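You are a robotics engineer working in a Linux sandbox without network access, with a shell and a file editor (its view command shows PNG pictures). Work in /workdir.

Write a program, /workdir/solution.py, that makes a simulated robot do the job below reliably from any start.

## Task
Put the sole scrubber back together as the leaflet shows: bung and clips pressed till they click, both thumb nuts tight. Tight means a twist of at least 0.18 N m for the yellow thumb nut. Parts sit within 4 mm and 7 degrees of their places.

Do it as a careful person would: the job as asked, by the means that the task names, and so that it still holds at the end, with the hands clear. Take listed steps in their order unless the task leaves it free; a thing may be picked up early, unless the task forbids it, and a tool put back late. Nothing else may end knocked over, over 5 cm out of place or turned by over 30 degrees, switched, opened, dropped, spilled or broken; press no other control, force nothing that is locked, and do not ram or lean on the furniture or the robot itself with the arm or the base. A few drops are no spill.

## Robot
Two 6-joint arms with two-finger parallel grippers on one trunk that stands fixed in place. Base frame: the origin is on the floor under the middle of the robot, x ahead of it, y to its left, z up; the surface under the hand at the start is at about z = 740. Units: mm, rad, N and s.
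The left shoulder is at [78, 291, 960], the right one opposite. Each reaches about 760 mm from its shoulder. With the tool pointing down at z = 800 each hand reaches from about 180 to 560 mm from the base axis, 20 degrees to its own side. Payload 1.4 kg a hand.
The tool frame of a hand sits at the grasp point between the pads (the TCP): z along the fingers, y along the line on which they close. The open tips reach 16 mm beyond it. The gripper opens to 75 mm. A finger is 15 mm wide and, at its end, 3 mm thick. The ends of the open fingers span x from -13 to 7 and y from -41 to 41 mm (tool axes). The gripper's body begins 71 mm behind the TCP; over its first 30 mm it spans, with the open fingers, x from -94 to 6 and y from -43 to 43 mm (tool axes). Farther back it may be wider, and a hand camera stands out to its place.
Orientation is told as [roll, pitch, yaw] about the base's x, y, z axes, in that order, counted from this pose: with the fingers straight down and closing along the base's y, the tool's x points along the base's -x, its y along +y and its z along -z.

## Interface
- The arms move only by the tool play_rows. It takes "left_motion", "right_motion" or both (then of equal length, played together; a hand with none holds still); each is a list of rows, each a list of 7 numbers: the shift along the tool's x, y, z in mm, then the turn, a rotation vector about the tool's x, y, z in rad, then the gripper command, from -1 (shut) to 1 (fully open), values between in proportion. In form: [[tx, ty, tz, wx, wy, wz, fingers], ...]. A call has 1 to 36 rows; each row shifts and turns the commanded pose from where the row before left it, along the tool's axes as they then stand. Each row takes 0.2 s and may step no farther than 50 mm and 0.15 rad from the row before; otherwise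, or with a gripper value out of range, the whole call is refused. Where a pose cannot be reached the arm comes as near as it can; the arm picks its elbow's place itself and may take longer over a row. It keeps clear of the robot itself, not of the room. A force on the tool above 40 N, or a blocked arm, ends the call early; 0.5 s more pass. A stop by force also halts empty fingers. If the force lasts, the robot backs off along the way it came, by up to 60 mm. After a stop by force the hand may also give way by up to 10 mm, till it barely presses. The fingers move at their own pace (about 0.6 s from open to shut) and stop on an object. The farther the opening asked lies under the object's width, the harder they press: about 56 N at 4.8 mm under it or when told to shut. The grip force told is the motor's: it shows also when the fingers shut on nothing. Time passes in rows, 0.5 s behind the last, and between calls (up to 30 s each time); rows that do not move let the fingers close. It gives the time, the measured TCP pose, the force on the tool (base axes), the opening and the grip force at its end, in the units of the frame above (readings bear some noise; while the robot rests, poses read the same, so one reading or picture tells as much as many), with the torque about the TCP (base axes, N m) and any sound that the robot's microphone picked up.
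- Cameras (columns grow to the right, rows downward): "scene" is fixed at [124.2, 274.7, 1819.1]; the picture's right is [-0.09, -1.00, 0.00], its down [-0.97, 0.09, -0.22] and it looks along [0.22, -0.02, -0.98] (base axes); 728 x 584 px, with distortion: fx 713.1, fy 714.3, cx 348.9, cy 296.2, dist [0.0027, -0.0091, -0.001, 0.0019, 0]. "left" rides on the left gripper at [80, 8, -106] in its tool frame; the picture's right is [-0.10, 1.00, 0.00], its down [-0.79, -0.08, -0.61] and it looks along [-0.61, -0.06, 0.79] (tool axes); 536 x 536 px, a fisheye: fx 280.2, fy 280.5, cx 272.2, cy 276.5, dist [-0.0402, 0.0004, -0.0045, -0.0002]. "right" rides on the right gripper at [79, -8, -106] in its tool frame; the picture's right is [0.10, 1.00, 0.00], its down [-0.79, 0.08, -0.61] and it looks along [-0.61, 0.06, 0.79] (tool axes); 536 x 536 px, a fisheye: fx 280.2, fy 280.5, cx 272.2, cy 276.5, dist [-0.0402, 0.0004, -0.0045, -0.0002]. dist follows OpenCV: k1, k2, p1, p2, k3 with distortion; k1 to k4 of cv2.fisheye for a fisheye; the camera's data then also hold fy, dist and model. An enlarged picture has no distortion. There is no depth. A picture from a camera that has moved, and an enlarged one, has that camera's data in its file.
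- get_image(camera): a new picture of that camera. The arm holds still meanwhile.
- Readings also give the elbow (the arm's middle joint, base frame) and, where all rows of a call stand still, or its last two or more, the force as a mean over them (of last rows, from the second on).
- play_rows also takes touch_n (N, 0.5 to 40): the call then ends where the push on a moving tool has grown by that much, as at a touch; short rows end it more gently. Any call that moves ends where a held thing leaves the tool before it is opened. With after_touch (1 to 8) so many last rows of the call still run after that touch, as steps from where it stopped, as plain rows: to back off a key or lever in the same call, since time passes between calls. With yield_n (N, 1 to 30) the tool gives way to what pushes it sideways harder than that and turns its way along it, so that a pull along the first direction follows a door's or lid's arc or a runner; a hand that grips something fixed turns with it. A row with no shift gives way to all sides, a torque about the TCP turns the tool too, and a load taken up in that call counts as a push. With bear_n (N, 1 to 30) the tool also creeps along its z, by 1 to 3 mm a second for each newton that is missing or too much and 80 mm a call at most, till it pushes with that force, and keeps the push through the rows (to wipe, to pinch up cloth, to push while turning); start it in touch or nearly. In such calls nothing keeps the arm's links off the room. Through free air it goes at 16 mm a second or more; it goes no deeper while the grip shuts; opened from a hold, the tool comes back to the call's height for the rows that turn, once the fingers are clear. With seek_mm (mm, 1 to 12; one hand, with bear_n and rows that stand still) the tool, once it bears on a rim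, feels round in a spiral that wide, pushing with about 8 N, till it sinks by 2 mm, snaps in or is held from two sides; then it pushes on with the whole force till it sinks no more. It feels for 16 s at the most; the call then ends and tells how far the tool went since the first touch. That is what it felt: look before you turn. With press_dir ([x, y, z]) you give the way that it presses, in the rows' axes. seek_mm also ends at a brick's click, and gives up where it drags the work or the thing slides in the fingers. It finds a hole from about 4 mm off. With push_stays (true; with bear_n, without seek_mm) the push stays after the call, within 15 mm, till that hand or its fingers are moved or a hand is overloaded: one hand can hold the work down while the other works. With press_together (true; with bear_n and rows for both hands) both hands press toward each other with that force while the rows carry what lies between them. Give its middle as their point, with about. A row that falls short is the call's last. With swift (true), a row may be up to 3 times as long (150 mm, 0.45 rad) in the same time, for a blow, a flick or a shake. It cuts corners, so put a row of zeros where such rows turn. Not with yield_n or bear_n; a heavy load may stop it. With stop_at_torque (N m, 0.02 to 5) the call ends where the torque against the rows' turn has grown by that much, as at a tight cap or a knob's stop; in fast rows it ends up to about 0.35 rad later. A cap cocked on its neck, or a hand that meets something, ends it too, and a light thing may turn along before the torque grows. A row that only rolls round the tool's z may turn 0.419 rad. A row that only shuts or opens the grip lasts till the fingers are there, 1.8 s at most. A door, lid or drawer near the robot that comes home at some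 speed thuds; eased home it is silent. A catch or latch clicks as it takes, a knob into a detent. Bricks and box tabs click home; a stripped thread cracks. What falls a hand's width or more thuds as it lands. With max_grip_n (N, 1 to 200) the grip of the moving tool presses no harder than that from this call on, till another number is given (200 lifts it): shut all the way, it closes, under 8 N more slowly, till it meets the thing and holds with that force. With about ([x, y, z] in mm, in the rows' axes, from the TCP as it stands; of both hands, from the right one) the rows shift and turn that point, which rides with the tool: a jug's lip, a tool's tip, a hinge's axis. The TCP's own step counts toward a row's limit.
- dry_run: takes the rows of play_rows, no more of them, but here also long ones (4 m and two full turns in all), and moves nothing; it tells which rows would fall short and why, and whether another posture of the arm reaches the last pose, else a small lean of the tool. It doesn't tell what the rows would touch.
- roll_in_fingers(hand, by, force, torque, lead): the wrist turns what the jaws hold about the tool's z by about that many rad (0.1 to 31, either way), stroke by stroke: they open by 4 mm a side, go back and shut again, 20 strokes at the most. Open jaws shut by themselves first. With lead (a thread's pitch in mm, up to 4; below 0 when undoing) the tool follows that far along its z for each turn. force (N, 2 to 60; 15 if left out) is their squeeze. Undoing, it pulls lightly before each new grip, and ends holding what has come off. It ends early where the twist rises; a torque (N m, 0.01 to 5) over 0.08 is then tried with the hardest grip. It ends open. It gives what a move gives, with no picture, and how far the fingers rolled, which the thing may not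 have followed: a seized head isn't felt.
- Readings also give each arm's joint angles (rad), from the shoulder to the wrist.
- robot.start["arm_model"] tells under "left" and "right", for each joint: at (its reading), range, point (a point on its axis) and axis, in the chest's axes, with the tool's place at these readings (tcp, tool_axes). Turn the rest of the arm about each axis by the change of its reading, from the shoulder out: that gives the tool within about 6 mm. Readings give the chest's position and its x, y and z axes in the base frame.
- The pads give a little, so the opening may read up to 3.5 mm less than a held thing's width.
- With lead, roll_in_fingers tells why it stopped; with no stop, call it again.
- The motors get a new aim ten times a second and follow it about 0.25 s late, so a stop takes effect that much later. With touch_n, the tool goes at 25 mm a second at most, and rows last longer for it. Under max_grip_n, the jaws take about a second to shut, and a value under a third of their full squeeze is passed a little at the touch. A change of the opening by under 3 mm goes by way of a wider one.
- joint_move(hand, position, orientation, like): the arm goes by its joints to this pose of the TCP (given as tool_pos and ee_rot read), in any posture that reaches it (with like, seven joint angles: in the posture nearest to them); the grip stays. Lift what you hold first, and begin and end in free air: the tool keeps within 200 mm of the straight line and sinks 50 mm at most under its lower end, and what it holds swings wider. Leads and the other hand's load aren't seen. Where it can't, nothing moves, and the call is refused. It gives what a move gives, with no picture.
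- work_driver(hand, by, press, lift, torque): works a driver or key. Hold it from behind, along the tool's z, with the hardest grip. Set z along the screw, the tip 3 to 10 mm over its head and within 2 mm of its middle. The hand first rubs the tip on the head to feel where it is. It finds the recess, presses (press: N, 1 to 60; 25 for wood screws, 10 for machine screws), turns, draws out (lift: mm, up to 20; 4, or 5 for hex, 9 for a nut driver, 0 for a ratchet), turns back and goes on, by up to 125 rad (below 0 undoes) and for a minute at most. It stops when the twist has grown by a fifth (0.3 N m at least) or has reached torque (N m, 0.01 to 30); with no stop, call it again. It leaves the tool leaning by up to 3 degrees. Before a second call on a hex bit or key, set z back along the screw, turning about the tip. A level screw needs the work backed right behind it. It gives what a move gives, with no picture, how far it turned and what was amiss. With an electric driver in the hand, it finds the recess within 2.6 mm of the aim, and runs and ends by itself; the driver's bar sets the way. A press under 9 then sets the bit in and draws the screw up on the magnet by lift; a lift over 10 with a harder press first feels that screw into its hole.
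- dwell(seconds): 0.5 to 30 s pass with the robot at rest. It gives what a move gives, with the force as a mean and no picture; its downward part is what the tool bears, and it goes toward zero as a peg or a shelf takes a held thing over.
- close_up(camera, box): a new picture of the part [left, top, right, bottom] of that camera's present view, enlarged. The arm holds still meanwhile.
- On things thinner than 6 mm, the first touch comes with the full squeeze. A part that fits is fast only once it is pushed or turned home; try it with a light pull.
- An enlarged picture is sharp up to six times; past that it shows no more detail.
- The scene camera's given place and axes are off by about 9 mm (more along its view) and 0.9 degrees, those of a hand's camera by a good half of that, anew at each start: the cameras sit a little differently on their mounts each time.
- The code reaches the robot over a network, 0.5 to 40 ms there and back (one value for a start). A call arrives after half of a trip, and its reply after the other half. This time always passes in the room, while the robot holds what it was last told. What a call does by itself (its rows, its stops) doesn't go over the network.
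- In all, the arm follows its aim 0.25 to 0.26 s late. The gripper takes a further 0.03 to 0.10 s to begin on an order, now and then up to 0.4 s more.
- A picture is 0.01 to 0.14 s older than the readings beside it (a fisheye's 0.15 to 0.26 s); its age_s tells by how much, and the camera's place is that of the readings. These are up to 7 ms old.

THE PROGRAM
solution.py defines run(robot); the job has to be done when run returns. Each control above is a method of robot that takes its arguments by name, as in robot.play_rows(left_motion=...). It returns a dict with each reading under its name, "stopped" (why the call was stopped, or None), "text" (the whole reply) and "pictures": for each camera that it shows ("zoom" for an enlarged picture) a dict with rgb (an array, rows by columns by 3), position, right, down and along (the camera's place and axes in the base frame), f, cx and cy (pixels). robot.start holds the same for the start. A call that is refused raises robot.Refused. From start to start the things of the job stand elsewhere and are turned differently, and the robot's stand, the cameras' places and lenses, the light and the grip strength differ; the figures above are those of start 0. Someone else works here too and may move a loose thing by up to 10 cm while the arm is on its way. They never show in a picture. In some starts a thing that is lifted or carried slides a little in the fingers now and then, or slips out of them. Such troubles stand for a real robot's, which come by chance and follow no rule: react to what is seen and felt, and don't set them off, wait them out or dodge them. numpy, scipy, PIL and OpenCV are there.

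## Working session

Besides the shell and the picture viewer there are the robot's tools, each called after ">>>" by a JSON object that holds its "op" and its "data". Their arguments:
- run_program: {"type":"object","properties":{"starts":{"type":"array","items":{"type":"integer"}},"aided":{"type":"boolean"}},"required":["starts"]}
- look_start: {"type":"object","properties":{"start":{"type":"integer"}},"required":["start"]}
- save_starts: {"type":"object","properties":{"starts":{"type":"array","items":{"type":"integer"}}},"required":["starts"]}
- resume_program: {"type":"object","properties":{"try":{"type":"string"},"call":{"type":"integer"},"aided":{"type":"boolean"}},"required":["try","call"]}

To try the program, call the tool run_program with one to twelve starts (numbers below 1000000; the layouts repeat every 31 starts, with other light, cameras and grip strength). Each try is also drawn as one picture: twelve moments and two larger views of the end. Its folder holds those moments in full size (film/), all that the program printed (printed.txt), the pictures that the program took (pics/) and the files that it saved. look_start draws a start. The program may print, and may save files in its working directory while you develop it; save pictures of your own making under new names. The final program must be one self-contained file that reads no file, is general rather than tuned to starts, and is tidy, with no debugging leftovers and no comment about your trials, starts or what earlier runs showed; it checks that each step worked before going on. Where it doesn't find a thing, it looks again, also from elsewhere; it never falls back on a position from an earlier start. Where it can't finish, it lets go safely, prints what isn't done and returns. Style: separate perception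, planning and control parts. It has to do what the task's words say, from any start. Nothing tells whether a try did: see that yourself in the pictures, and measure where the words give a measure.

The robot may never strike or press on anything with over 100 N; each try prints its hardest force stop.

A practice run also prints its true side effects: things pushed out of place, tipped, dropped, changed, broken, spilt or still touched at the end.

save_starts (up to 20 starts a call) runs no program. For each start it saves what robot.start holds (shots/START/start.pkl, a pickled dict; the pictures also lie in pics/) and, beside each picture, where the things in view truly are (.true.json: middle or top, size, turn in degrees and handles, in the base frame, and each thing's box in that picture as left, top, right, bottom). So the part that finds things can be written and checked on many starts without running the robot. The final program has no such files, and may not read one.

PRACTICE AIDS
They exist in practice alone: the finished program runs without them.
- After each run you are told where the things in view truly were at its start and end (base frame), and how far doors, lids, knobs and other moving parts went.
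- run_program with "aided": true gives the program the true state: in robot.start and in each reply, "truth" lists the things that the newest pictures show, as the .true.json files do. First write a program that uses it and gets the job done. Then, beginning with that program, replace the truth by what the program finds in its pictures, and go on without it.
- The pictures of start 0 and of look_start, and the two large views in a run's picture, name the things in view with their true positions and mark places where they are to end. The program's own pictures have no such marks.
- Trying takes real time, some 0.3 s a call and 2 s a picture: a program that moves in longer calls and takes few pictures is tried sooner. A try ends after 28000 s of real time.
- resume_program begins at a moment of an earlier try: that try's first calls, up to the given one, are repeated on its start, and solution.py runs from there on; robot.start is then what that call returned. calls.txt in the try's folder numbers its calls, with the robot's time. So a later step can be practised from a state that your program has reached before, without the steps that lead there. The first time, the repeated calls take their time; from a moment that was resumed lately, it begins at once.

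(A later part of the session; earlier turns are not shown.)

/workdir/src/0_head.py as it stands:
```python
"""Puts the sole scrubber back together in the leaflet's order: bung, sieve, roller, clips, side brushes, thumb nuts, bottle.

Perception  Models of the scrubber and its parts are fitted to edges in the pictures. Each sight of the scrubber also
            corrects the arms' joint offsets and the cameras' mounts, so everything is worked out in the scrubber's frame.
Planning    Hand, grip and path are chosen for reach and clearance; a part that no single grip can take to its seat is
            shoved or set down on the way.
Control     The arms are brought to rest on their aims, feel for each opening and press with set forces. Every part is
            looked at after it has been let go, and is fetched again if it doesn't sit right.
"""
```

>>> {"op": "run_program", "data": {"starts": [232,242,234,230,225,243,240,220,222,229,231,236], "aided": false}}

```text
start 232: the program ran to its end; ended at 1319 s after 991 calls; force stops 0; side effects: none; picture: runs/024_start232/film.png
truly, at the start (base frame, mm): steel sieve middle [439.0, -88.0, 748.0], turned -141.0 degrees; blue roller brush middle [569.0, -184.0, 764.0], turned 133.0 degrees; green soap bottle middle [259.0, -392.0, 782.0], turned 9.0 degrees; black side brush middle [230.0, -565.0, 767.0], turned -111.0 degrees; black side brush middle [495.0, -439.0, 767.0], turned 30.0 degrees; red drain bung middle [625.0, -80.0, 760.0], turned -135.0 degrees; orange axle clip middle [293.0, -201.0, 753.0], turned 29.0 degrees; yellow thumb nut middle [364.0, -545.0, 748.0], turned -38.0 degrees; orange axle clip middle [173.0, -483.0, 753.0], turned -9.0 degrees; yellow thumb nut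 middle [191.0, -342.0, 748.0], turned -104.0 degrees
truly, at the end (base frame, mm): steel sieve middle [402.0, -276.0, 786.0], turned -135.0 degrees; blue roller brush middle [404.0, -276.0, 820.0], turned 45.0 degrees; green soap bottle middle [314.0, -348.0, 854.0], turned -50.0 degrees; black side brush middle [527.0, -279.0, 843.0], turned -81.0 degrees; black side brush middle [406.0, -400.0, 843.0], turned 59.0 degrees; orange axle clip middle [450.0, -230.0, 826.0], turned 44.0 degrees; yellow thumb nut middle [527.0, -279.0, 879.0], turned -24.0 degrees; orange axle clip middle [357.0, -323.0, 826.0], turned 46.0 degrees; yellow thumb nut middle [407.0, -399.0, 879.0], turned -62.0 degrees
solution.py:2975: RuntimeWarning: divide by zero encountered in scalar divide
  P = np.vstack([s.outline(eye, 3 / shot.scale(pose(solids[0].middle)))[0] for s in solids])

start 242: the program ran to its end; ended at 960 s after 587 calls; force stops 0; side effects: none; picture: runs/024_start242/film.png
truly, at the start (base frame, mm): steel sieve middle [374.0, 382.0, 748.0], turned -177.0 degrees; blue roller brush middle [570.0, 326.0, 771.0], turned -89.0 degrees; green soap bottle middle [496.0, -165.0, 782.0], turned -103.0 degrees; black side brush middle [358.0, -148.0, 767.0], turned -146.0 degrees; black side brush middle [509.0, -313.0, 767.0], turned 130.0 degrees; red drain bung middle [489.0, 325.0, 760.0], turned -89.0 degrees; orange axle clip middle [352.0, 77.0, 753.0], turned -142.0 degrees; yellow thumb nut middle [679.0, 39.0, 748.0], turned 75.0 degrees; orange axle clip middle [417.0, 169.0, 753.0], turned 166.0 degrees; yellow thumb nut middle [362.0, -26.0, 748.0], turned 116.0 degrees; wooden draining board middle [537.0, 326.0, 748.0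], turned -89.0 degrees
truly, at the end (base frame, mm): steel sieve middle [480.0, 41.0, 786.0], turned 90.0 degrees; blue roller brush middle [481.0, 40.0, 820.0], turned 90.0 degrees; green soap bottle middle [496.0, -165.0, 782.0], turned -103.0 degrees; black side brush middle [570.0, 125.0, 843.0], turned -97.0 degrees; black side brush middle [570.0, -45.0, 843.0], turned 159.0 degrees; orange axle clip middle [481.0, 106.0, 826.0], turned 89.0 degrees; yellow thumb nut middle [673.0, 28.0, 748.0], turned 74.0 degrees; orange axle clip middle [481.0, -26.0, 826.0], turned 90.0 degrees; yellow thumb nut middle [570.0, 125.0, 879.0], turned 110.0 degrees; left cork footbed middle [435.0, 612.0, 747.0], turned 0.0 degrees
solution.py:2975: RuntimeWarning: divide by zero encountered in scalar divide
  P = np.vstack([s.outline(eye, 3 / shot.scale(pose(solids[0].middle)))[0] for s in solids])
Stopped early: no thumb nut was found where a hand can take it. Not done: thumb nut, soap bottle.

start 234: the program ran to its end; ended at 1422 s after 1162 calls; force stops 0; side effects: none; picture: runs/024_start234/film.png
truly, at the start (base frame, mm): steel sieve middle [558.0, 156.0, 748.0], turned 45.0 degrees; blue roller brush middle [740.0, 85.0, 771.0], turned -130.0 degrees; green soap bottle middle [357.0, -149.0, 782.0], turned -94.0 degrees; black side brush middle [442.0, -417.0, 767.0], turned 110.0 degrees; black side brush middle [383.0, -285.0, 767.0], turned -131.0 degrees; red drain bung middle [678.0, 138.0, 760.0], turned -130.0 degrees; orange axle clip middle [704.0, 249.0, 753.0], turned 27.0 degrees; yellow thumb nut middle [256.0, -214.0, 748.0], turned 57.0 degrees; orange axle clip middle [470.0, -210.0, 753.0], turned 72.0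 degrees; yellow thumb nut middle [510.0, 72.0, 748.0], turned 142.0 degrees
truly, at the end (base frame, mm): steel sieve middle [509.0, -29.0, 786.0], turned 45.0 degrees; blue roller brush middle [509.0, -30.0, 820.0], turned 45.0 degrees; green soap bottle middle [420.0, -100.0, 854.0], turned -93.0 degrees; black side brush middle [632.0, -32.0, 843.0], turned -174.0 degrees; black side brush middle [513.0, -152.0, 843.0], turned 124.0 degrees; orange axle clip middle [463.0, -76.0, 826.0], turned 45.0 degrees; yellow thumb nut middle [513.0, -152.0, 879.0], turned -33.0 degrees; orange axle clip middle [556.0, 18.0, 826.0], turned 45.0 degrees; yellow thumb nut middle [633.0, -32.0, 879.0], turned 105.0 degrees
solution.py:2975: RuntimeWarning: divide by zero encountered in scalar divide
  P = np.vstack([s.outline(eye, 3 / shot.scale(pose(solids[0].middle)))[0] for s in solids])

start 230: the program ran to its end; ended at 1121 s after 825 calls; force stops 0; side effects: none; picture: runs/024_start230/film.png
truly, at the start (base frame, mm): steel sieve middle [271.0, 287.0, 748.0], turned 99.0 degrees; blue roller brush middle [375.0, 630.0, 771.0], turned -83.0 degrees; green soap bottle middle [491.0, 21.0, 782.0], turned -115.0 degrees; black side brush middle [355.0, -17.0, 767.0], turned -175.0 degrees; black side brush middle [317.0, 175.0, 767.0], turned -103.0 degrees; red drain bung middle [294.0, 620.0, 760.0], turned -83.0 degrees; orange axle clip middle [261.0, 483.0, 753.0], turned -168.0 degrees; yellow thumb nut middle [493.0, 101.0, 748.0], turned -18.0 degrees; orange axle clip middle [546.0, 262.0, 748.0], turned -17.0 degrees; yellow thumb nut middle [271.0, 71.0, 748.0], turned 134.0 degrees; wooden draining board middle [342.0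, 626.0, 748.0], turned -83.0 degrees
truly, at the end (base frame, mm): steel sieve middle [380.0, 339.0, 786.0], turned 90.0 degrees; blue roller brush middle [381.0, 340.0, 820.0], turned 90.0 degrees; green soap bottle middle [367.0, 227.0, 854.0], turned -103.0 degrees; black side brush middle [470.0, 425.0, 843.0], turned -117.0 degrees; black side brush middle [470.0, 255.0, 843.0], turned -147.0 degrees; orange axle clip middle [381.0, 406.0, 826.0], turned -90.0 degrees; yellow thumb nut middle [470.0, 425.0, 879.0], turned -14.0 degrees; orange axle clip middle [381.0, 274.0, 826.0], turned 90.0 degrees; yellow thumb nut middle [470.0, 255.0, 879.0], turned 178.0 degrees; wooden draining board middle [342.0, 626.0, 748.0], turned -83.0 degrees
solution.py:2975: RuntimeWarning: divide by zero encountered in scalar divide
  P = np.vstack([s.outline(eye, 3 / shot.scale(pose(solids[0].middle)))[0] for s in solids])

start 225: the program ran to its end; ended at 1028 s after 759 calls; force stops 0; side effects: none; picture: runs/024_start225/film.png
truly, at the start (base frame, mm): steel sieve middle [332.0, 300.0, 748.0], turned -52.0 degrees; blue roller brush middle [476.0, 267.0, 771.0], turned 93.0 degrees; green soap bottle middle [596.0, -107.0, 782.0], turned -82.0 degrees; black side brush middle [555.0, -236.0, 767.0], turned 61.0 degrees; black side brush middle [370.0, -233.0, 767.0], turned -131.0 degrees; red drain bung middle [441.0, 265.0, 760.0], turned -90.0 degrees; orange axle clip middle [304.0, -142.0, 753.0], turned 75.0 degrees; yellow thumb nut middle [333.0, 10.0, 748.0], turned 175.0 degrees; orange axle clip middle [350.0, 65.0, 753.0], turned -141.0 degrees; yellow thumb nut middle [427.0, -385.0, 748.0], turned -37.0 degrees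; wooden draining board middle [490.0, 265.0, 748.0], turned -90.0 degrees
truly, at the end (base frame, mm): steel sieve middle [430.0, -9.0, 786.0], turned -90.0 degrees; blue roller brush middle [431.0, -10.0, 820.0], turned 90.0 degrees; green soap bottle middle [417.0, -123.0, 854.0], turned -126.0 degrees; black side brush middle [520.0, 75.0, 843.0], turned 99.0 degrees; black side brush middle [520.0, -95.0, 843.0], turned -34.0 degrees; orange axle clip middle [431.0, -76.0, 826.0], turned 90.0 degrees; yellow thumb nut middle [520.0, 75.0, 879.0], turned 162.0 degrees; orange axle clip middle [431.0, 56.0, 826.0], turned 90.0 degrees; yellow thumb nut middle [520.0, -95.0, 879.0], turned -18.0 degrees; left cork footbed middle [385.0, 562.0, 747.0], turned 0.0 degrees; right sandal sole middle [430.0, 675.0, 748.0], turned 0.0 degrees; red instep strap middle [525.0, 555.0, 772.0], turned 0.0 degrees

start 243: the program ran to its end; ended at 1087 s after 835 calls; force stops 0; side effects: none; picture: runs/024_start243/film.png
truly, at the start (base frame, mm): steel sieve middle [571.0, -31.0, 748.0], turned 23.0 degrees; blue roller brush middle [690.0, -180.0, 771.0], turned -134.0 degrees; green soap bottle middle [306.0, -623.0, 782.0], turned 99.0 degrees; black side brush middle [415.0, -549.0, 767.0], turned 143.0 degrees; black side brush middle [274.0, -458.0, 767.0], turned -174.0 degrees; red drain bung middle [632.0, -124.0, 760.0], turned -134.0 degrees; orange axle clip middle [432.0, -132.0, 753.0], turned -180.0 degrees; yellow thumb nut middle [246.0, -575.0, 748.0], turned -140.0 degrees; orange axle clip middle [645.0, -288.0, 753.0], turned 123.0 degrees; yellow thumb nut middle [335.0, -306.0, 748.0], turned -173.0 degrees
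truly, at the end (base frame, mm): steel sieve middle [437.0, -312.0, 786.0], turned 45.0 degrees; blue roller brush middle [439.0, -312.0, 820.0], turned -135.0 degrees; green soap bottle middle [349.0, -382.0, 854.0], turned 144.0 degrees; black side brush middle [562.0, -315.0, 843.0], turned -156.0 degrees; black side brush middle [441.0, -435.0, 843.0], turned -131.0 degrees; orange axle clip middle [486.0, -265.0, 826.0], turned -135.0 degrees; yellow thumb nut middle [562.0, -315.0, 879.0], turned -139.0 degrees; orange axle clip middle [392.0, -359.0, 826.0], turned -135.0 degrees; yellow thumb nut middle [442.0, -435.0, 879.0], turned -170.0 degrees
solution.py:2975: RuntimeWarning: divide by zero encountered in scalar divide
  P = np.vstack([s.outline(eye, 3 / shot.scale(pose(solids[0].middle)))[0] for s in solids])

start 240: the program ran to its end; ended at 1050 s after 764 calls; force stops 0; side effects: none; picture: runs/024_start240/film.png
truly, at the start (base frame, mm): steel sieve middle [332.0, 169.0, 748.0], turned -124.0 degrees; blue roller brush middle [519.0, 288.0, 771.0], turned -86.0 degrees; green soap bottle middle [358.0, -363.0, 782.0], turned -54.0 degrees; black side brush middle [309.0, -123.0, 767.0], turned -21.0 degrees; black side brush middle [444.0, -188.0, 769.0], turned 74.0 degrees; red drain bung middle [439.0, 283.0, 760.0], turned -86.0 degrees; orange axle clip middle [626.0, -101.0, 753.0], turned -96.0 degrees; yellow thumb nut middle [557.0, -391.0, 748.0], turned -175.0 degrees; orange axle clip middle [693.0, -74.0, 753.0], turned 35.0 degrees; yellow thumb nut middle [504.0, -283.0, 748.0], turned -101.0 degrees; wooden draining board middle [486.0, 286.0, 748.0], turned -86.0 degrees
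truly, at the end (base frame, mm): steel sieve middle [430.0, -9.0, 786.0], turned -90.0 degrees; blue roller brush middle [431.0, -11.0, 820.0], turned -90.0 degrees; green soap bottle middle [417.0, -123.0, 854.0], turned -8.0 degrees; black side brush middle [520.0, -95.0, 843.0], turned -52.0 degrees; black side brush middle [520.0, 75.0, 843.0], turned 58.0 degrees; orange axle clip middle [431.0, 56.0, 826.0], turned -90.0 degrees; yellow thumb nut middle [520.0, 75.0, 879.0], turned -153.0 degrees; orange axle clip middle [431.0, -76.0, 826.0], turned 90.0 degrees; yellow thumb nut middle [520.0, -95.0, 879.0], turned -107.0 degrees; red instep strap middle [525.0, 555.0, 772.0], turned 0.0 degrees

start 220: the program ran to its end; ended at 966 s after 720 calls; force stops 0; side effects: none; picture: runs/024_start220/film.png
truly, at the start (base frame, mm): steel sieve middle [319.0, 223.0, 748.0], turned 152.0 degrees; blue roller brush middle [513.0, 293.0, 771.0], turned -86.0 degrees; green soap bottle middle [446.0, -238.0, 782.0], turned -15.0 degrees; black side brush middle [660.0, 38.0, 767.0], turned 102.0 degrees; black side brush middle [425.0, -134.0, 767.0], turned -24.0 degrees; red drain bung middle [432.0, 287.0, 760.0], turned -86.0 degrees; orange axle clip middle [348.0, -62.0, 753.0], turned -42.0 degrees; yellow thumb nut middle [381.0, -269.0, 748.0], turned 51.0 degrees; orange axle clip middle [280.0, -58.0, 753.0], turned -151.0 degrees; yellow thumb nut middle [599.0, -332.0, 748.0], turned 34.0 degrees; wooden draining board middle [480.0, 290.0, 748.0], turned -86.0 degrees
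truly, at the end (base frame, mm): steel sieve middle [430.0, 41.0, 786.0], turned 90.0 degrees; blue roller brush middle [431.0, 39.0, 820.0], turned -90.0 degrees; green soap bottle middle [417.0, -74.0, 854.0], turned 0.0 degrees; black side brush middle [520.0, 125.0, 843.0], turned 56.0 degrees; black side brush middle [520.0, -45.0, 843.0], turned -70.0 degrees; orange axle clip middle [431.0, 106.0, 826.0], turned -90.0 degrees; yellow thumb nut middle [520.0, 125.0, 879.0], turned -23.0 degrees; orange axle clip middle [431.0, -26.0, 826.0], turned -90.0 degrees; yellow thumb nut middle [520.0, -45.0, 879.0], turned 30.0 degrees; left cork footbed middle [385.0, 612.0, 747.0], turned 0.0 degrees; red instep strap middle [525.0, 605.0, 772.0], turned 0.0 degrees; right sandal sole middle [430.0, 725.0, 748.0], turned 0.0 degrees

start 222: the program ran to its end; ended at 985 s after 709 calls; force stops 0; side effects: none; picture: runs/024_start222/film.png
truly, at the start (base frame, mm): steel sieve middle [316.0, 411.0, 748.0], turned -154.0 degrees; blue roller brush middle [524.0, 435.0, 771.0], turned -91.0 degrees; green soap bottle middle [641.0, 82.0, 782.0], turned -118.0 degrees; black side brush middle [464.0, -145.0, 767.0], turned -69.0 degrees; black side brush middle [636.0, -155.0, 767.0], turned 68.0 degrees; red drain bung middle [443.0, 437.0, 760.0], turned -91.0 degrees; orange axle clip middle [389.0, 34.0, 753.0], turned 121.0 degrees; yellow thumb nut middle [297.0, 144.0, 748.0], turned 50.0 degrees; orange axle clip middle [368.0, -134.0, 753.0], turned -39.0 degrees; yellow thumb nut middle [296.0, 63.0, 748.0], turned -27.0 degrees; wooden draining board middle [491.0, 436.0, 748.0], turned -91.0 degrees
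truly, at the end (base frame, mm): steel sieve middle [430.0, 191.0, 786.0], turned -90.0 degrees; blue roller brush middle [431.0, 189.0, 820.0], turned 90.0 degrees; green soap bottle middle [418.0, 77.0, 854.0], turned -103.0 degrees; black side brush middle [520.0, 275.0, 843.0], turned -21.0 degrees; black side brush middle [520.0, 105.0, 843.0], turned 95.0 degrees; orange axle clip middle [431.0, 256.0, 826.0], turned 90.0 degrees; yellow thumb nut middle [520.0, 105.0, 879.0], turned 42.0 degrees; orange axle clip middle [431.0, 124.0, 826.0], turned -90.0 degrees; yellow thumb nut middle [520.0, 275.0, 879.0], turned 1.0 degrees; left cork footbed middle [385.0, 762.0, 747.0], turned 0.0 degrees; wooden draining board middle [491.0, 436.0, 748.0], turned -91.0 degrees

start 229: the program ran to its end; ended at 994 s after 683 calls; force stops 0; side effects: none; picture: runs/024_start229/film.png
truly, at the start (base frame, mm): steel sieve middle [263.0, 436.0, 748.0], turned -105.0 degrees; blue roller brush middle [440.0, 513.0, 772.0], turned 104.0 degrees; green soap bottle middle [370.0, -207.0, 782.0], turned -64.0 degrees; black side brush middle [326.0, -121.0, 767.0], turned -174.0 degrees; black side brush middle [473.0, -149.0, 767.0], turned -133.0 degrees; red drain bung middle [369.0, 474.0, 760.0], turned -76.0 degrees; orange axle clip middle [254.0, 60.0, 753.0], turned 95.0 degrees; yellow thumb nut middle [319.0, -37.0, 748.0], turned 70.0 degrees; orange axle clip middle [649.0, 101.0, 753.0], turned 106.0 degrees; yellow thumb nut middle [481.0, -23.0, 748.0], turned 154.0 degrees; wooden draining board middle [416.0, 486.0, 748.0], turned -76.0 degrees
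truly, at the end (base frame, mm): steel sieve middle [380.0, 191.0, 786.0], turned -90.0 degrees; blue roller brush middle [381.0, 191.0, 820.0], turned -90.0 degrees; green soap bottle middle [368.0, 76.0, 854.0], turned -32.0 degrees; black side brush middle [470.0, 275.0, 843.0], turned -127.0 degrees; black side brush middle [470.0, 105.0, 843.0], turned -115.0 degrees; orange axle clip middle [381.0, 124.0, 826.0], turned 90.0 degrees; yellow thumb nut middle [470.0, 275.0, 879.0], turned 90.0 degrees; orange axle clip middle [381.0, 256.0, 826.0], turned -90.0 degrees; yellow thumb nut middle [470.0, 105.0, 879.0], turned 151.0 degrees; wooden draining board middle [416.0, 486.0, 748.0], turned -76.0 degrees; left cork footbed middle [335.0, 762.0, 747.0], turned 0.0 degrees

start 231: the program ran to its end; ended at 1001 s after 768 calls; force stops 0; side effects: none; picture: runs/024_start231/film.png
truly, at the start (base frame, mm): steel sieve middle [350.0, 227.0, 748.0], turned -94.0 degrees; blue roller brush middle [546.0, 328.0, 771.0], turned -103.0 degrees; green soap bottle middle [506.0, -251.0, 782.0], turned 167.0 degrees; black side brush middle [374.0, -97.0, 767.0], turned 66.0 degrees; black side brush middle [699.0, -311.0, 767.0], turned 117.0 degrees; red drain bung middle [467.0, 347.0, 760.0], turned -103.0 degrees; orange axle clip middle [347.0, -212.0, 753.0], turned 92.0 degrees; yellow thumb nut middle [548.0, -320.0, 748.0], turned 161.0 degrees; orange axle clip middle [355.0, 42.0, 753.0], turned -126.0 degrees; yellow thumb nut middle [539.0, -187.0, 748.0], turned -57.0 degrees; wooden draining board middle [513.0, 336.0, 748.0], turned -103.0 degrees
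truly, at the end (base frame, mm): steel sieve middle [480.0, 41.0, 786.0], turned -90.0 degrees; blue roller brush middle [481.0, 40.0, 820.0], turned 90.0 degrees; green soap bottle middle [468.0, -74.0, 854.0], turned -165.0 degrees; black side brush middle [570.0, 125.0, 843.0], turned 101.0 degrees; black side brush middle [570.0, -45.0, 843.0], turned 149.0 degrees; orange axle clip middle [481.0, -26.0, 826.0], turned 91.0 degrees; yellow thumb nut middle [570.0, -45.0, 879.0], turned 124.0 degrees; orange axle clip middle [481.0, 106.0, 826.0], turned -90.0 degrees; yellow thumb nut middle [570.0, 125.0, 879.0], turned -18.0 degrees; left cork footbed middle [435.0, 612.0, 747.0], turned 0.0 degrees

start 236: the program ran to its end; ended at 1102 s after 772 calls; force stops 0; side effects: none; picture: runs/024_start236/film.png
truly, at the start (base frame, mm): steel sieve middle [324.0, 164.0, 748.0], turned 133.0 degrees; blue roller brush middle [515.0, 203.0, 771.0], turned -93.0 degrees; green soap bottle middle [614.0, -331.0, 782.0], turned -74.0 degrees; black side brush middle [333.0, -259.0, 767.0], turned -105.0 degrees; black side brush middle [516.0, -382.0, 767.0], turned -121.0 degrees; red drain bung middle [434.0, 207.0, 760.0], turned -93.0 degrees; orange axle clip middle [590.0, -160.0, 753.0], turned 98.0 degrees; yellow thumb nut middle [296.0, -161.0, 748.0], turned 54.0 degrees; orange axle clip middle [322.0, -48.0, 753.0], turned 170.0 degrees; yellow thumb nut middle [427.0, -460.0, 748.0], turned -67.0 degrees; left cork footbed middle [385.0, 462.0, 747.0], turned 0.0 degrees; wooden draining board middle [482.0, 205.0, 748.0], turned -93.0 degrees; red instep strap middle [525.0, 455.0, 772.0], turned 0.0 degrees; right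 sandal sole middle [430.0, 575.0, 748.0], turned 0.0 degrees; leaflet middle [660.0, 158.0, 883.0], turned -88.0 degrees
truly, at the end (base frame, mm): steel sieve middle [430.0, -111.0, 786.0], turned 90.0 degrees; blue roller brush middle [431.0, -109.0, 820.0], turned 90.0 degrees; green soap bottle middle [418.0, -223.0, 854.0], turned -57.0 degrees; black side brush middle [520.0, -25.0, 843.0], turned -106.0 degrees; black side brush middle [520.0, -195.0, 843.0], turned -92.0 degrees; orange axle clip middle [431.0, -176.0, 826.0], turned -89.0 degrees; yellow thumb nut middle [520.0, -25.0, 879.0], turned -4.0 degrees; orange axle clip middle [431.0, -44.0, 826.0], turned -90.0 degrees; yellow thumb nut middle [520.0, -195.0, 879.0], turned -62.0 degrees; left cork footbed middle [385.0, 462.0, 747.0], turned 0.0 degrees; right sandal sole middle [430.0, 575.0, 748.0], turned 0.0 degrees; red instep strap middle [525.0, 455.0, 772.0], turned 0.0 degrees
```

```bash
cd /workdir; awk '/^\[ 4[6-9]|^\[ 5/' runs/024_start242/notes.txt | grep -v "route\|  base\|search\|ran \|back \|twist\|yaw" | tail -32 | cut -c1-160; ls runs/024_start242/ck | grep step | tail -1
```

```text
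[ 491 1037s]   done thumb nut share 0.87 amount 117 [ 0.07 -0.13  0.03] [-0.37  0.01  0.43]
[ 491 1037s] CHECKPOINT step
[ 491 1062s] PLAN thumb nut [  1.87 159.19 -63.95] cost 10.4 ('left', 'shove', np.int64(75)) None
[ 494 1083s] study thumb nut 0.89 [-0.93  0.93  0.  ]
[ 495 1085s]   rest thumb nut share 0.91 amount 91 [-0.01 -0.    0.13] [-0.56  0.13  0.25]
[ 504 1095s] at part [-0.91  0.11  0.03] 0.25
[ 506 1098s] shoved by [21.85 -2.67  0.  ] to [ 14.37 158.77 -63.95]
[ 506 1126s] PLAN thumb nut [ 14.37 158.77 -63.95] cost 9.7 ('right', 'shove', np.int64(75)) None
[ 511 1161s] study thumb nut 0.92 [-5.6 -2.8 -0. ]
[ 512 1165s]   rest thumb nut share 0.81 amount 124 [-0.64 -0.33 -0.54] [-2.78 -0.65 -1.31]
[ 512 1196s] PLAN thumb nut [  5.94 155.41 -65.26] cost 11.0 ('left', 'shove', np.int64(75)) None
[ 517 1231s] study thumb nut 0.81 [0.   0.   1.31]
[ 518 1234s]   rest thumb nut share 0.89 amount 68 [-0.6  -0.32 -0.83] [2.53 0.96 0.14]
[ 528 1242s] at part [ 0.82 -1.53  1.72] 0.1
[ 530 1246s] shoved by [19.98 -0.92  0.  ] to [ 20.42 155.9  -63.81]
[ 530 1271s] PLAN thumb nut [ 20.42 155.9  -63.81] cost 9.5 ('right', 'shove', np.int64(75)) None
[ 535 1306s] study thumb nut 0.91 [-9.33 -2.8  -0.14]
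[ 536 1308s]   rest thumb nut share 0.92 amount 139 [-0.6  -0.33 -0.3 ] [-0.09 -2.2  -1.94]
[ 536 1328s] PLAN thumb nut [ 10.95 150.99 -65.89] cost inf None None
[ 545 1360s] overview 0.93 118 [-0.02  0.   -0.01 -3.14 -0.23 -7.16]
[ 585 1468s] PLAN thumb nut [ 11.06 153.06 -63.95] cost inf None None
[ 587 1485s] end
491_step.pkl
```

```bash
cd /workdir && for r in runs/024_*; do echo "$(basename $r): picks $(grep -c 'gripped' $r/notes.txt) at $(grep -c 'at part' $r/notes.txt) stops $(grep -c 'STOPPED.*force\|left the tool' $r/notes.txt) recover $(grep -c RECOVER $r/notes.txt) search $(grep -c '\] search' $r/notes.txt) leant $(grep -c leant $r/notes.txt) pop $(grep -c 'heard.*pop' $r/notes.txt) clear $(grep -c CLEARING $r/notes.txt) taps $(grep -c entered $r/notes.txt) sounds $(grep -o "heard: [a-z, ]*" $r/notes.txt | sort | uniq -c | tr -s ' \n' ' ') $(tail -1 $r/notes.txt)"; done; for r in runs/02[34]_*; do grep -B1 "  base" $r/notes.txt | grep twist | awk '{for(i=1;i<=NF;i++){if($i=="Mz")m=$(i+1); if($i=="lag")l=$(i+1)}; printf "%s/%s ",m,l}'; done
```

```text
024_start220: picks 10 at 10 stops 0 recover 0 search 0 leant 0 pop 0 clear 0 taps 14 sounds  3 heard: snap  [ 720 1478s] end
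024_start222: picks 11 at 11 stops 0 recover 0 search 0 leant 0 pop 0 clear 0 taps 13 sounds  3 heard: snap  [ 709 1590s] end
024_start225: picks 11 at 11 stops 0 recover 0 search 0 leant 0 pop 0 clear 0 taps 14 sounds  3 heard: snap  [ 759 1593s] end
024_start229: picks 11 at 11 stops 0 recover 0 search 0 leant 0 pop 0 clear 0 taps 11 sounds  3 heard: snap  [ 683 1625s] end
024_start230: picks 14 at 14 stops 0 recover 0 search 1 leant 0 pop 0 clear 0 taps 13 sounds  3 heard: snap  [ 825 1801s] end
024_start231: picks 10 at 10 stops 0 recover 0 search 0 leant 0 pop 0 clear 0 taps 16 sounds  3 heard: snap  [ 768 1546s] end
024_start232: picks 15 at 15 stops 0 recover 4 search 0 leant 0 pop 0 clear 1 taps 23 sounds  3 heard: snap  [ 991 2071s] end
024_start234: picks 16 at 16 stops 0 recover 0 search 0 leant 0 pop 1 clear 0 taps 25 sounds  1 heard: pop 4 heard: snap  [1162 2206s] end
024_start236: picks 12 at 13 stops 0 recover 0 search 0 leant 0 pop 1 clear 0 taps 11 sounds  1 heard: pop 4 heard: snap  [ 772 1721s] end
024_start240: picks 12 at 12 stops 0 recover 0 search 0 leant 0 pop 1 clear 0 taps 13 sounds  1 heard: pop 4 heard: snap  [ 764 1646s] end
024_start242: picks 8 at 10 stops 0 recover 0 search 12 leant 0 pop 0 clear 0 taps 10 sounds  3 heard: snap  [ 587 1485s] end
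024_start243: picks 13 at 14 stops 0 recover 0 search 0 leant 0 pop 0 clear 0 taps 13 sounds  3 heard: snap  [ 835 1711s] end
0.52/3.8 0.59/3.8 0.56/3.5 0.54/3.0 0.52/4.5 0.59/3.8 0.71/3.7 0.63/2.8 0.51/3.9 0.56/2.6 0.51/3.8 0.52/3.6 0.61/4.2 0.54/4.0 0.55/3.8 0.51/3.0 0.52/3.8 0.61/4.0 0.55/3.4 0.55/2.7 0.52/3.0 0.51/3.4 0.51/4.1 0.67/3.2 0.52/3.0 0.54/3.1 0.52/3.6 0.52/4.1 0.55/3.9 0.54/4.2 0.59/3.4 0.53/3.0 0.51/3.0 0.61/4.2 0.59/3.5 0.54/2.5 0.59/3.3 0.57/2.9 0.58/4.1 0.54/3.3 0.6/4.0 0.53/4.0 0.51/3.5 
```

```bash
cd /workdir && ls && wc -l src/* && cat build.py
```

```text
__pycache__
ba.py
build.py
bundle.py
chk.py
ck
dev.py
ed1.py
ed2.py
ed3.py
exp
fn.sh
ins.sh
mkck.py
mont.py
notes.txt
nv.sh
nw.sh
pics
pl.sh
runs
shots
solution.py
src
start0
sub.py
t1.py
t10.py
t100.py
t101.py
t102.py
t103.py
t104.py
t105.py
t106.py
t11.py
t12.py
t13.py
t14.py
t15.py
t16.py
t17.py
t18.py
t19.py
t2.py
t20.py
t21.py
t22.py
t23.py
t24.py
t25.py
t26.py
t27.py
t28.py
t29.py
t3.py
t30.py
t31.py
t32.py
t33.py
t34.py
t35.py
t36.py
t37.py
t38.py
t39.py
t4.py
t40.py
t41.py
t42.py
t43.py
t44.py
t45.py
t46.py
t47.py
t48.py
t49.py
t5.py
t50.py
t51.py
t52.py
t53.py
t54.py
t55.py
t56.py
t57.py
t58.py
t59.py
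t6.py
t60.py
t61.py
t62.py
t63.py
t64.py
t65.py
t66.py
t67.py
t68.py
t69.py
t7.py
t70.py
t71.py
t72.py
t73.py
t74.py
t75.py
t76.py
t77.py
t78.py
t79.py
t8.py
t80.py
t81.py
t82.py
t83.py
t84.py
t85.py
t86.py
t87.py
t88.py
t89.py
t9.py
t90.py
t91.py
t92.py
t93.py
t94.py
t95.py
t96.py
t97.py
t98.py
t99.py
tmp
viz.py
     9 src/0_head.py
   173 src/a_geom.py
    88 src/b_arm.py
    96 src/c_solids.py
   373 src/e_track.py
   224 src/f_models.py
   133 src/g_calib.py
   342 src/h_find.py
   673 src/p_plan.py
   232 src/r_control.py
   179 src/s_survey.py
   235 src/t_handle.py
    78 src/u_nuts.py
   113 src/z_main.py
  2948 total
"""build.py [exp/main.py]: development build with harness;  build.py final: the plain program."""
import sys,glob,os,re
head=open('/workdir/src/0_head.py').read() if os.path.exists('/workdir/src/0_head.py') else ''
text=head+''.join(open(f).read() for f in sorted(glob.glob('/workdir/src/[a-x]_*.py')))
if sys.argv[1:]==['final']:
    text=''.join(l for l in (text+open('/workdir/src/z_main.py').read()).splitlines(True) if not l.rstrip().endswith('#DEV'))
else:
    if os.path.exists('/workdir/src/z_main.py'): text+=open('/workdir/src/z_main.py').read()
    text+=open('/workdir/exp/harness.py').read()
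    text+=open(sys.argv[1]).read() if len(sys.argv)>1 else '\n\nrun = harnessed(run)\n'
open('/workdir/solution.py','w').write(text)
```

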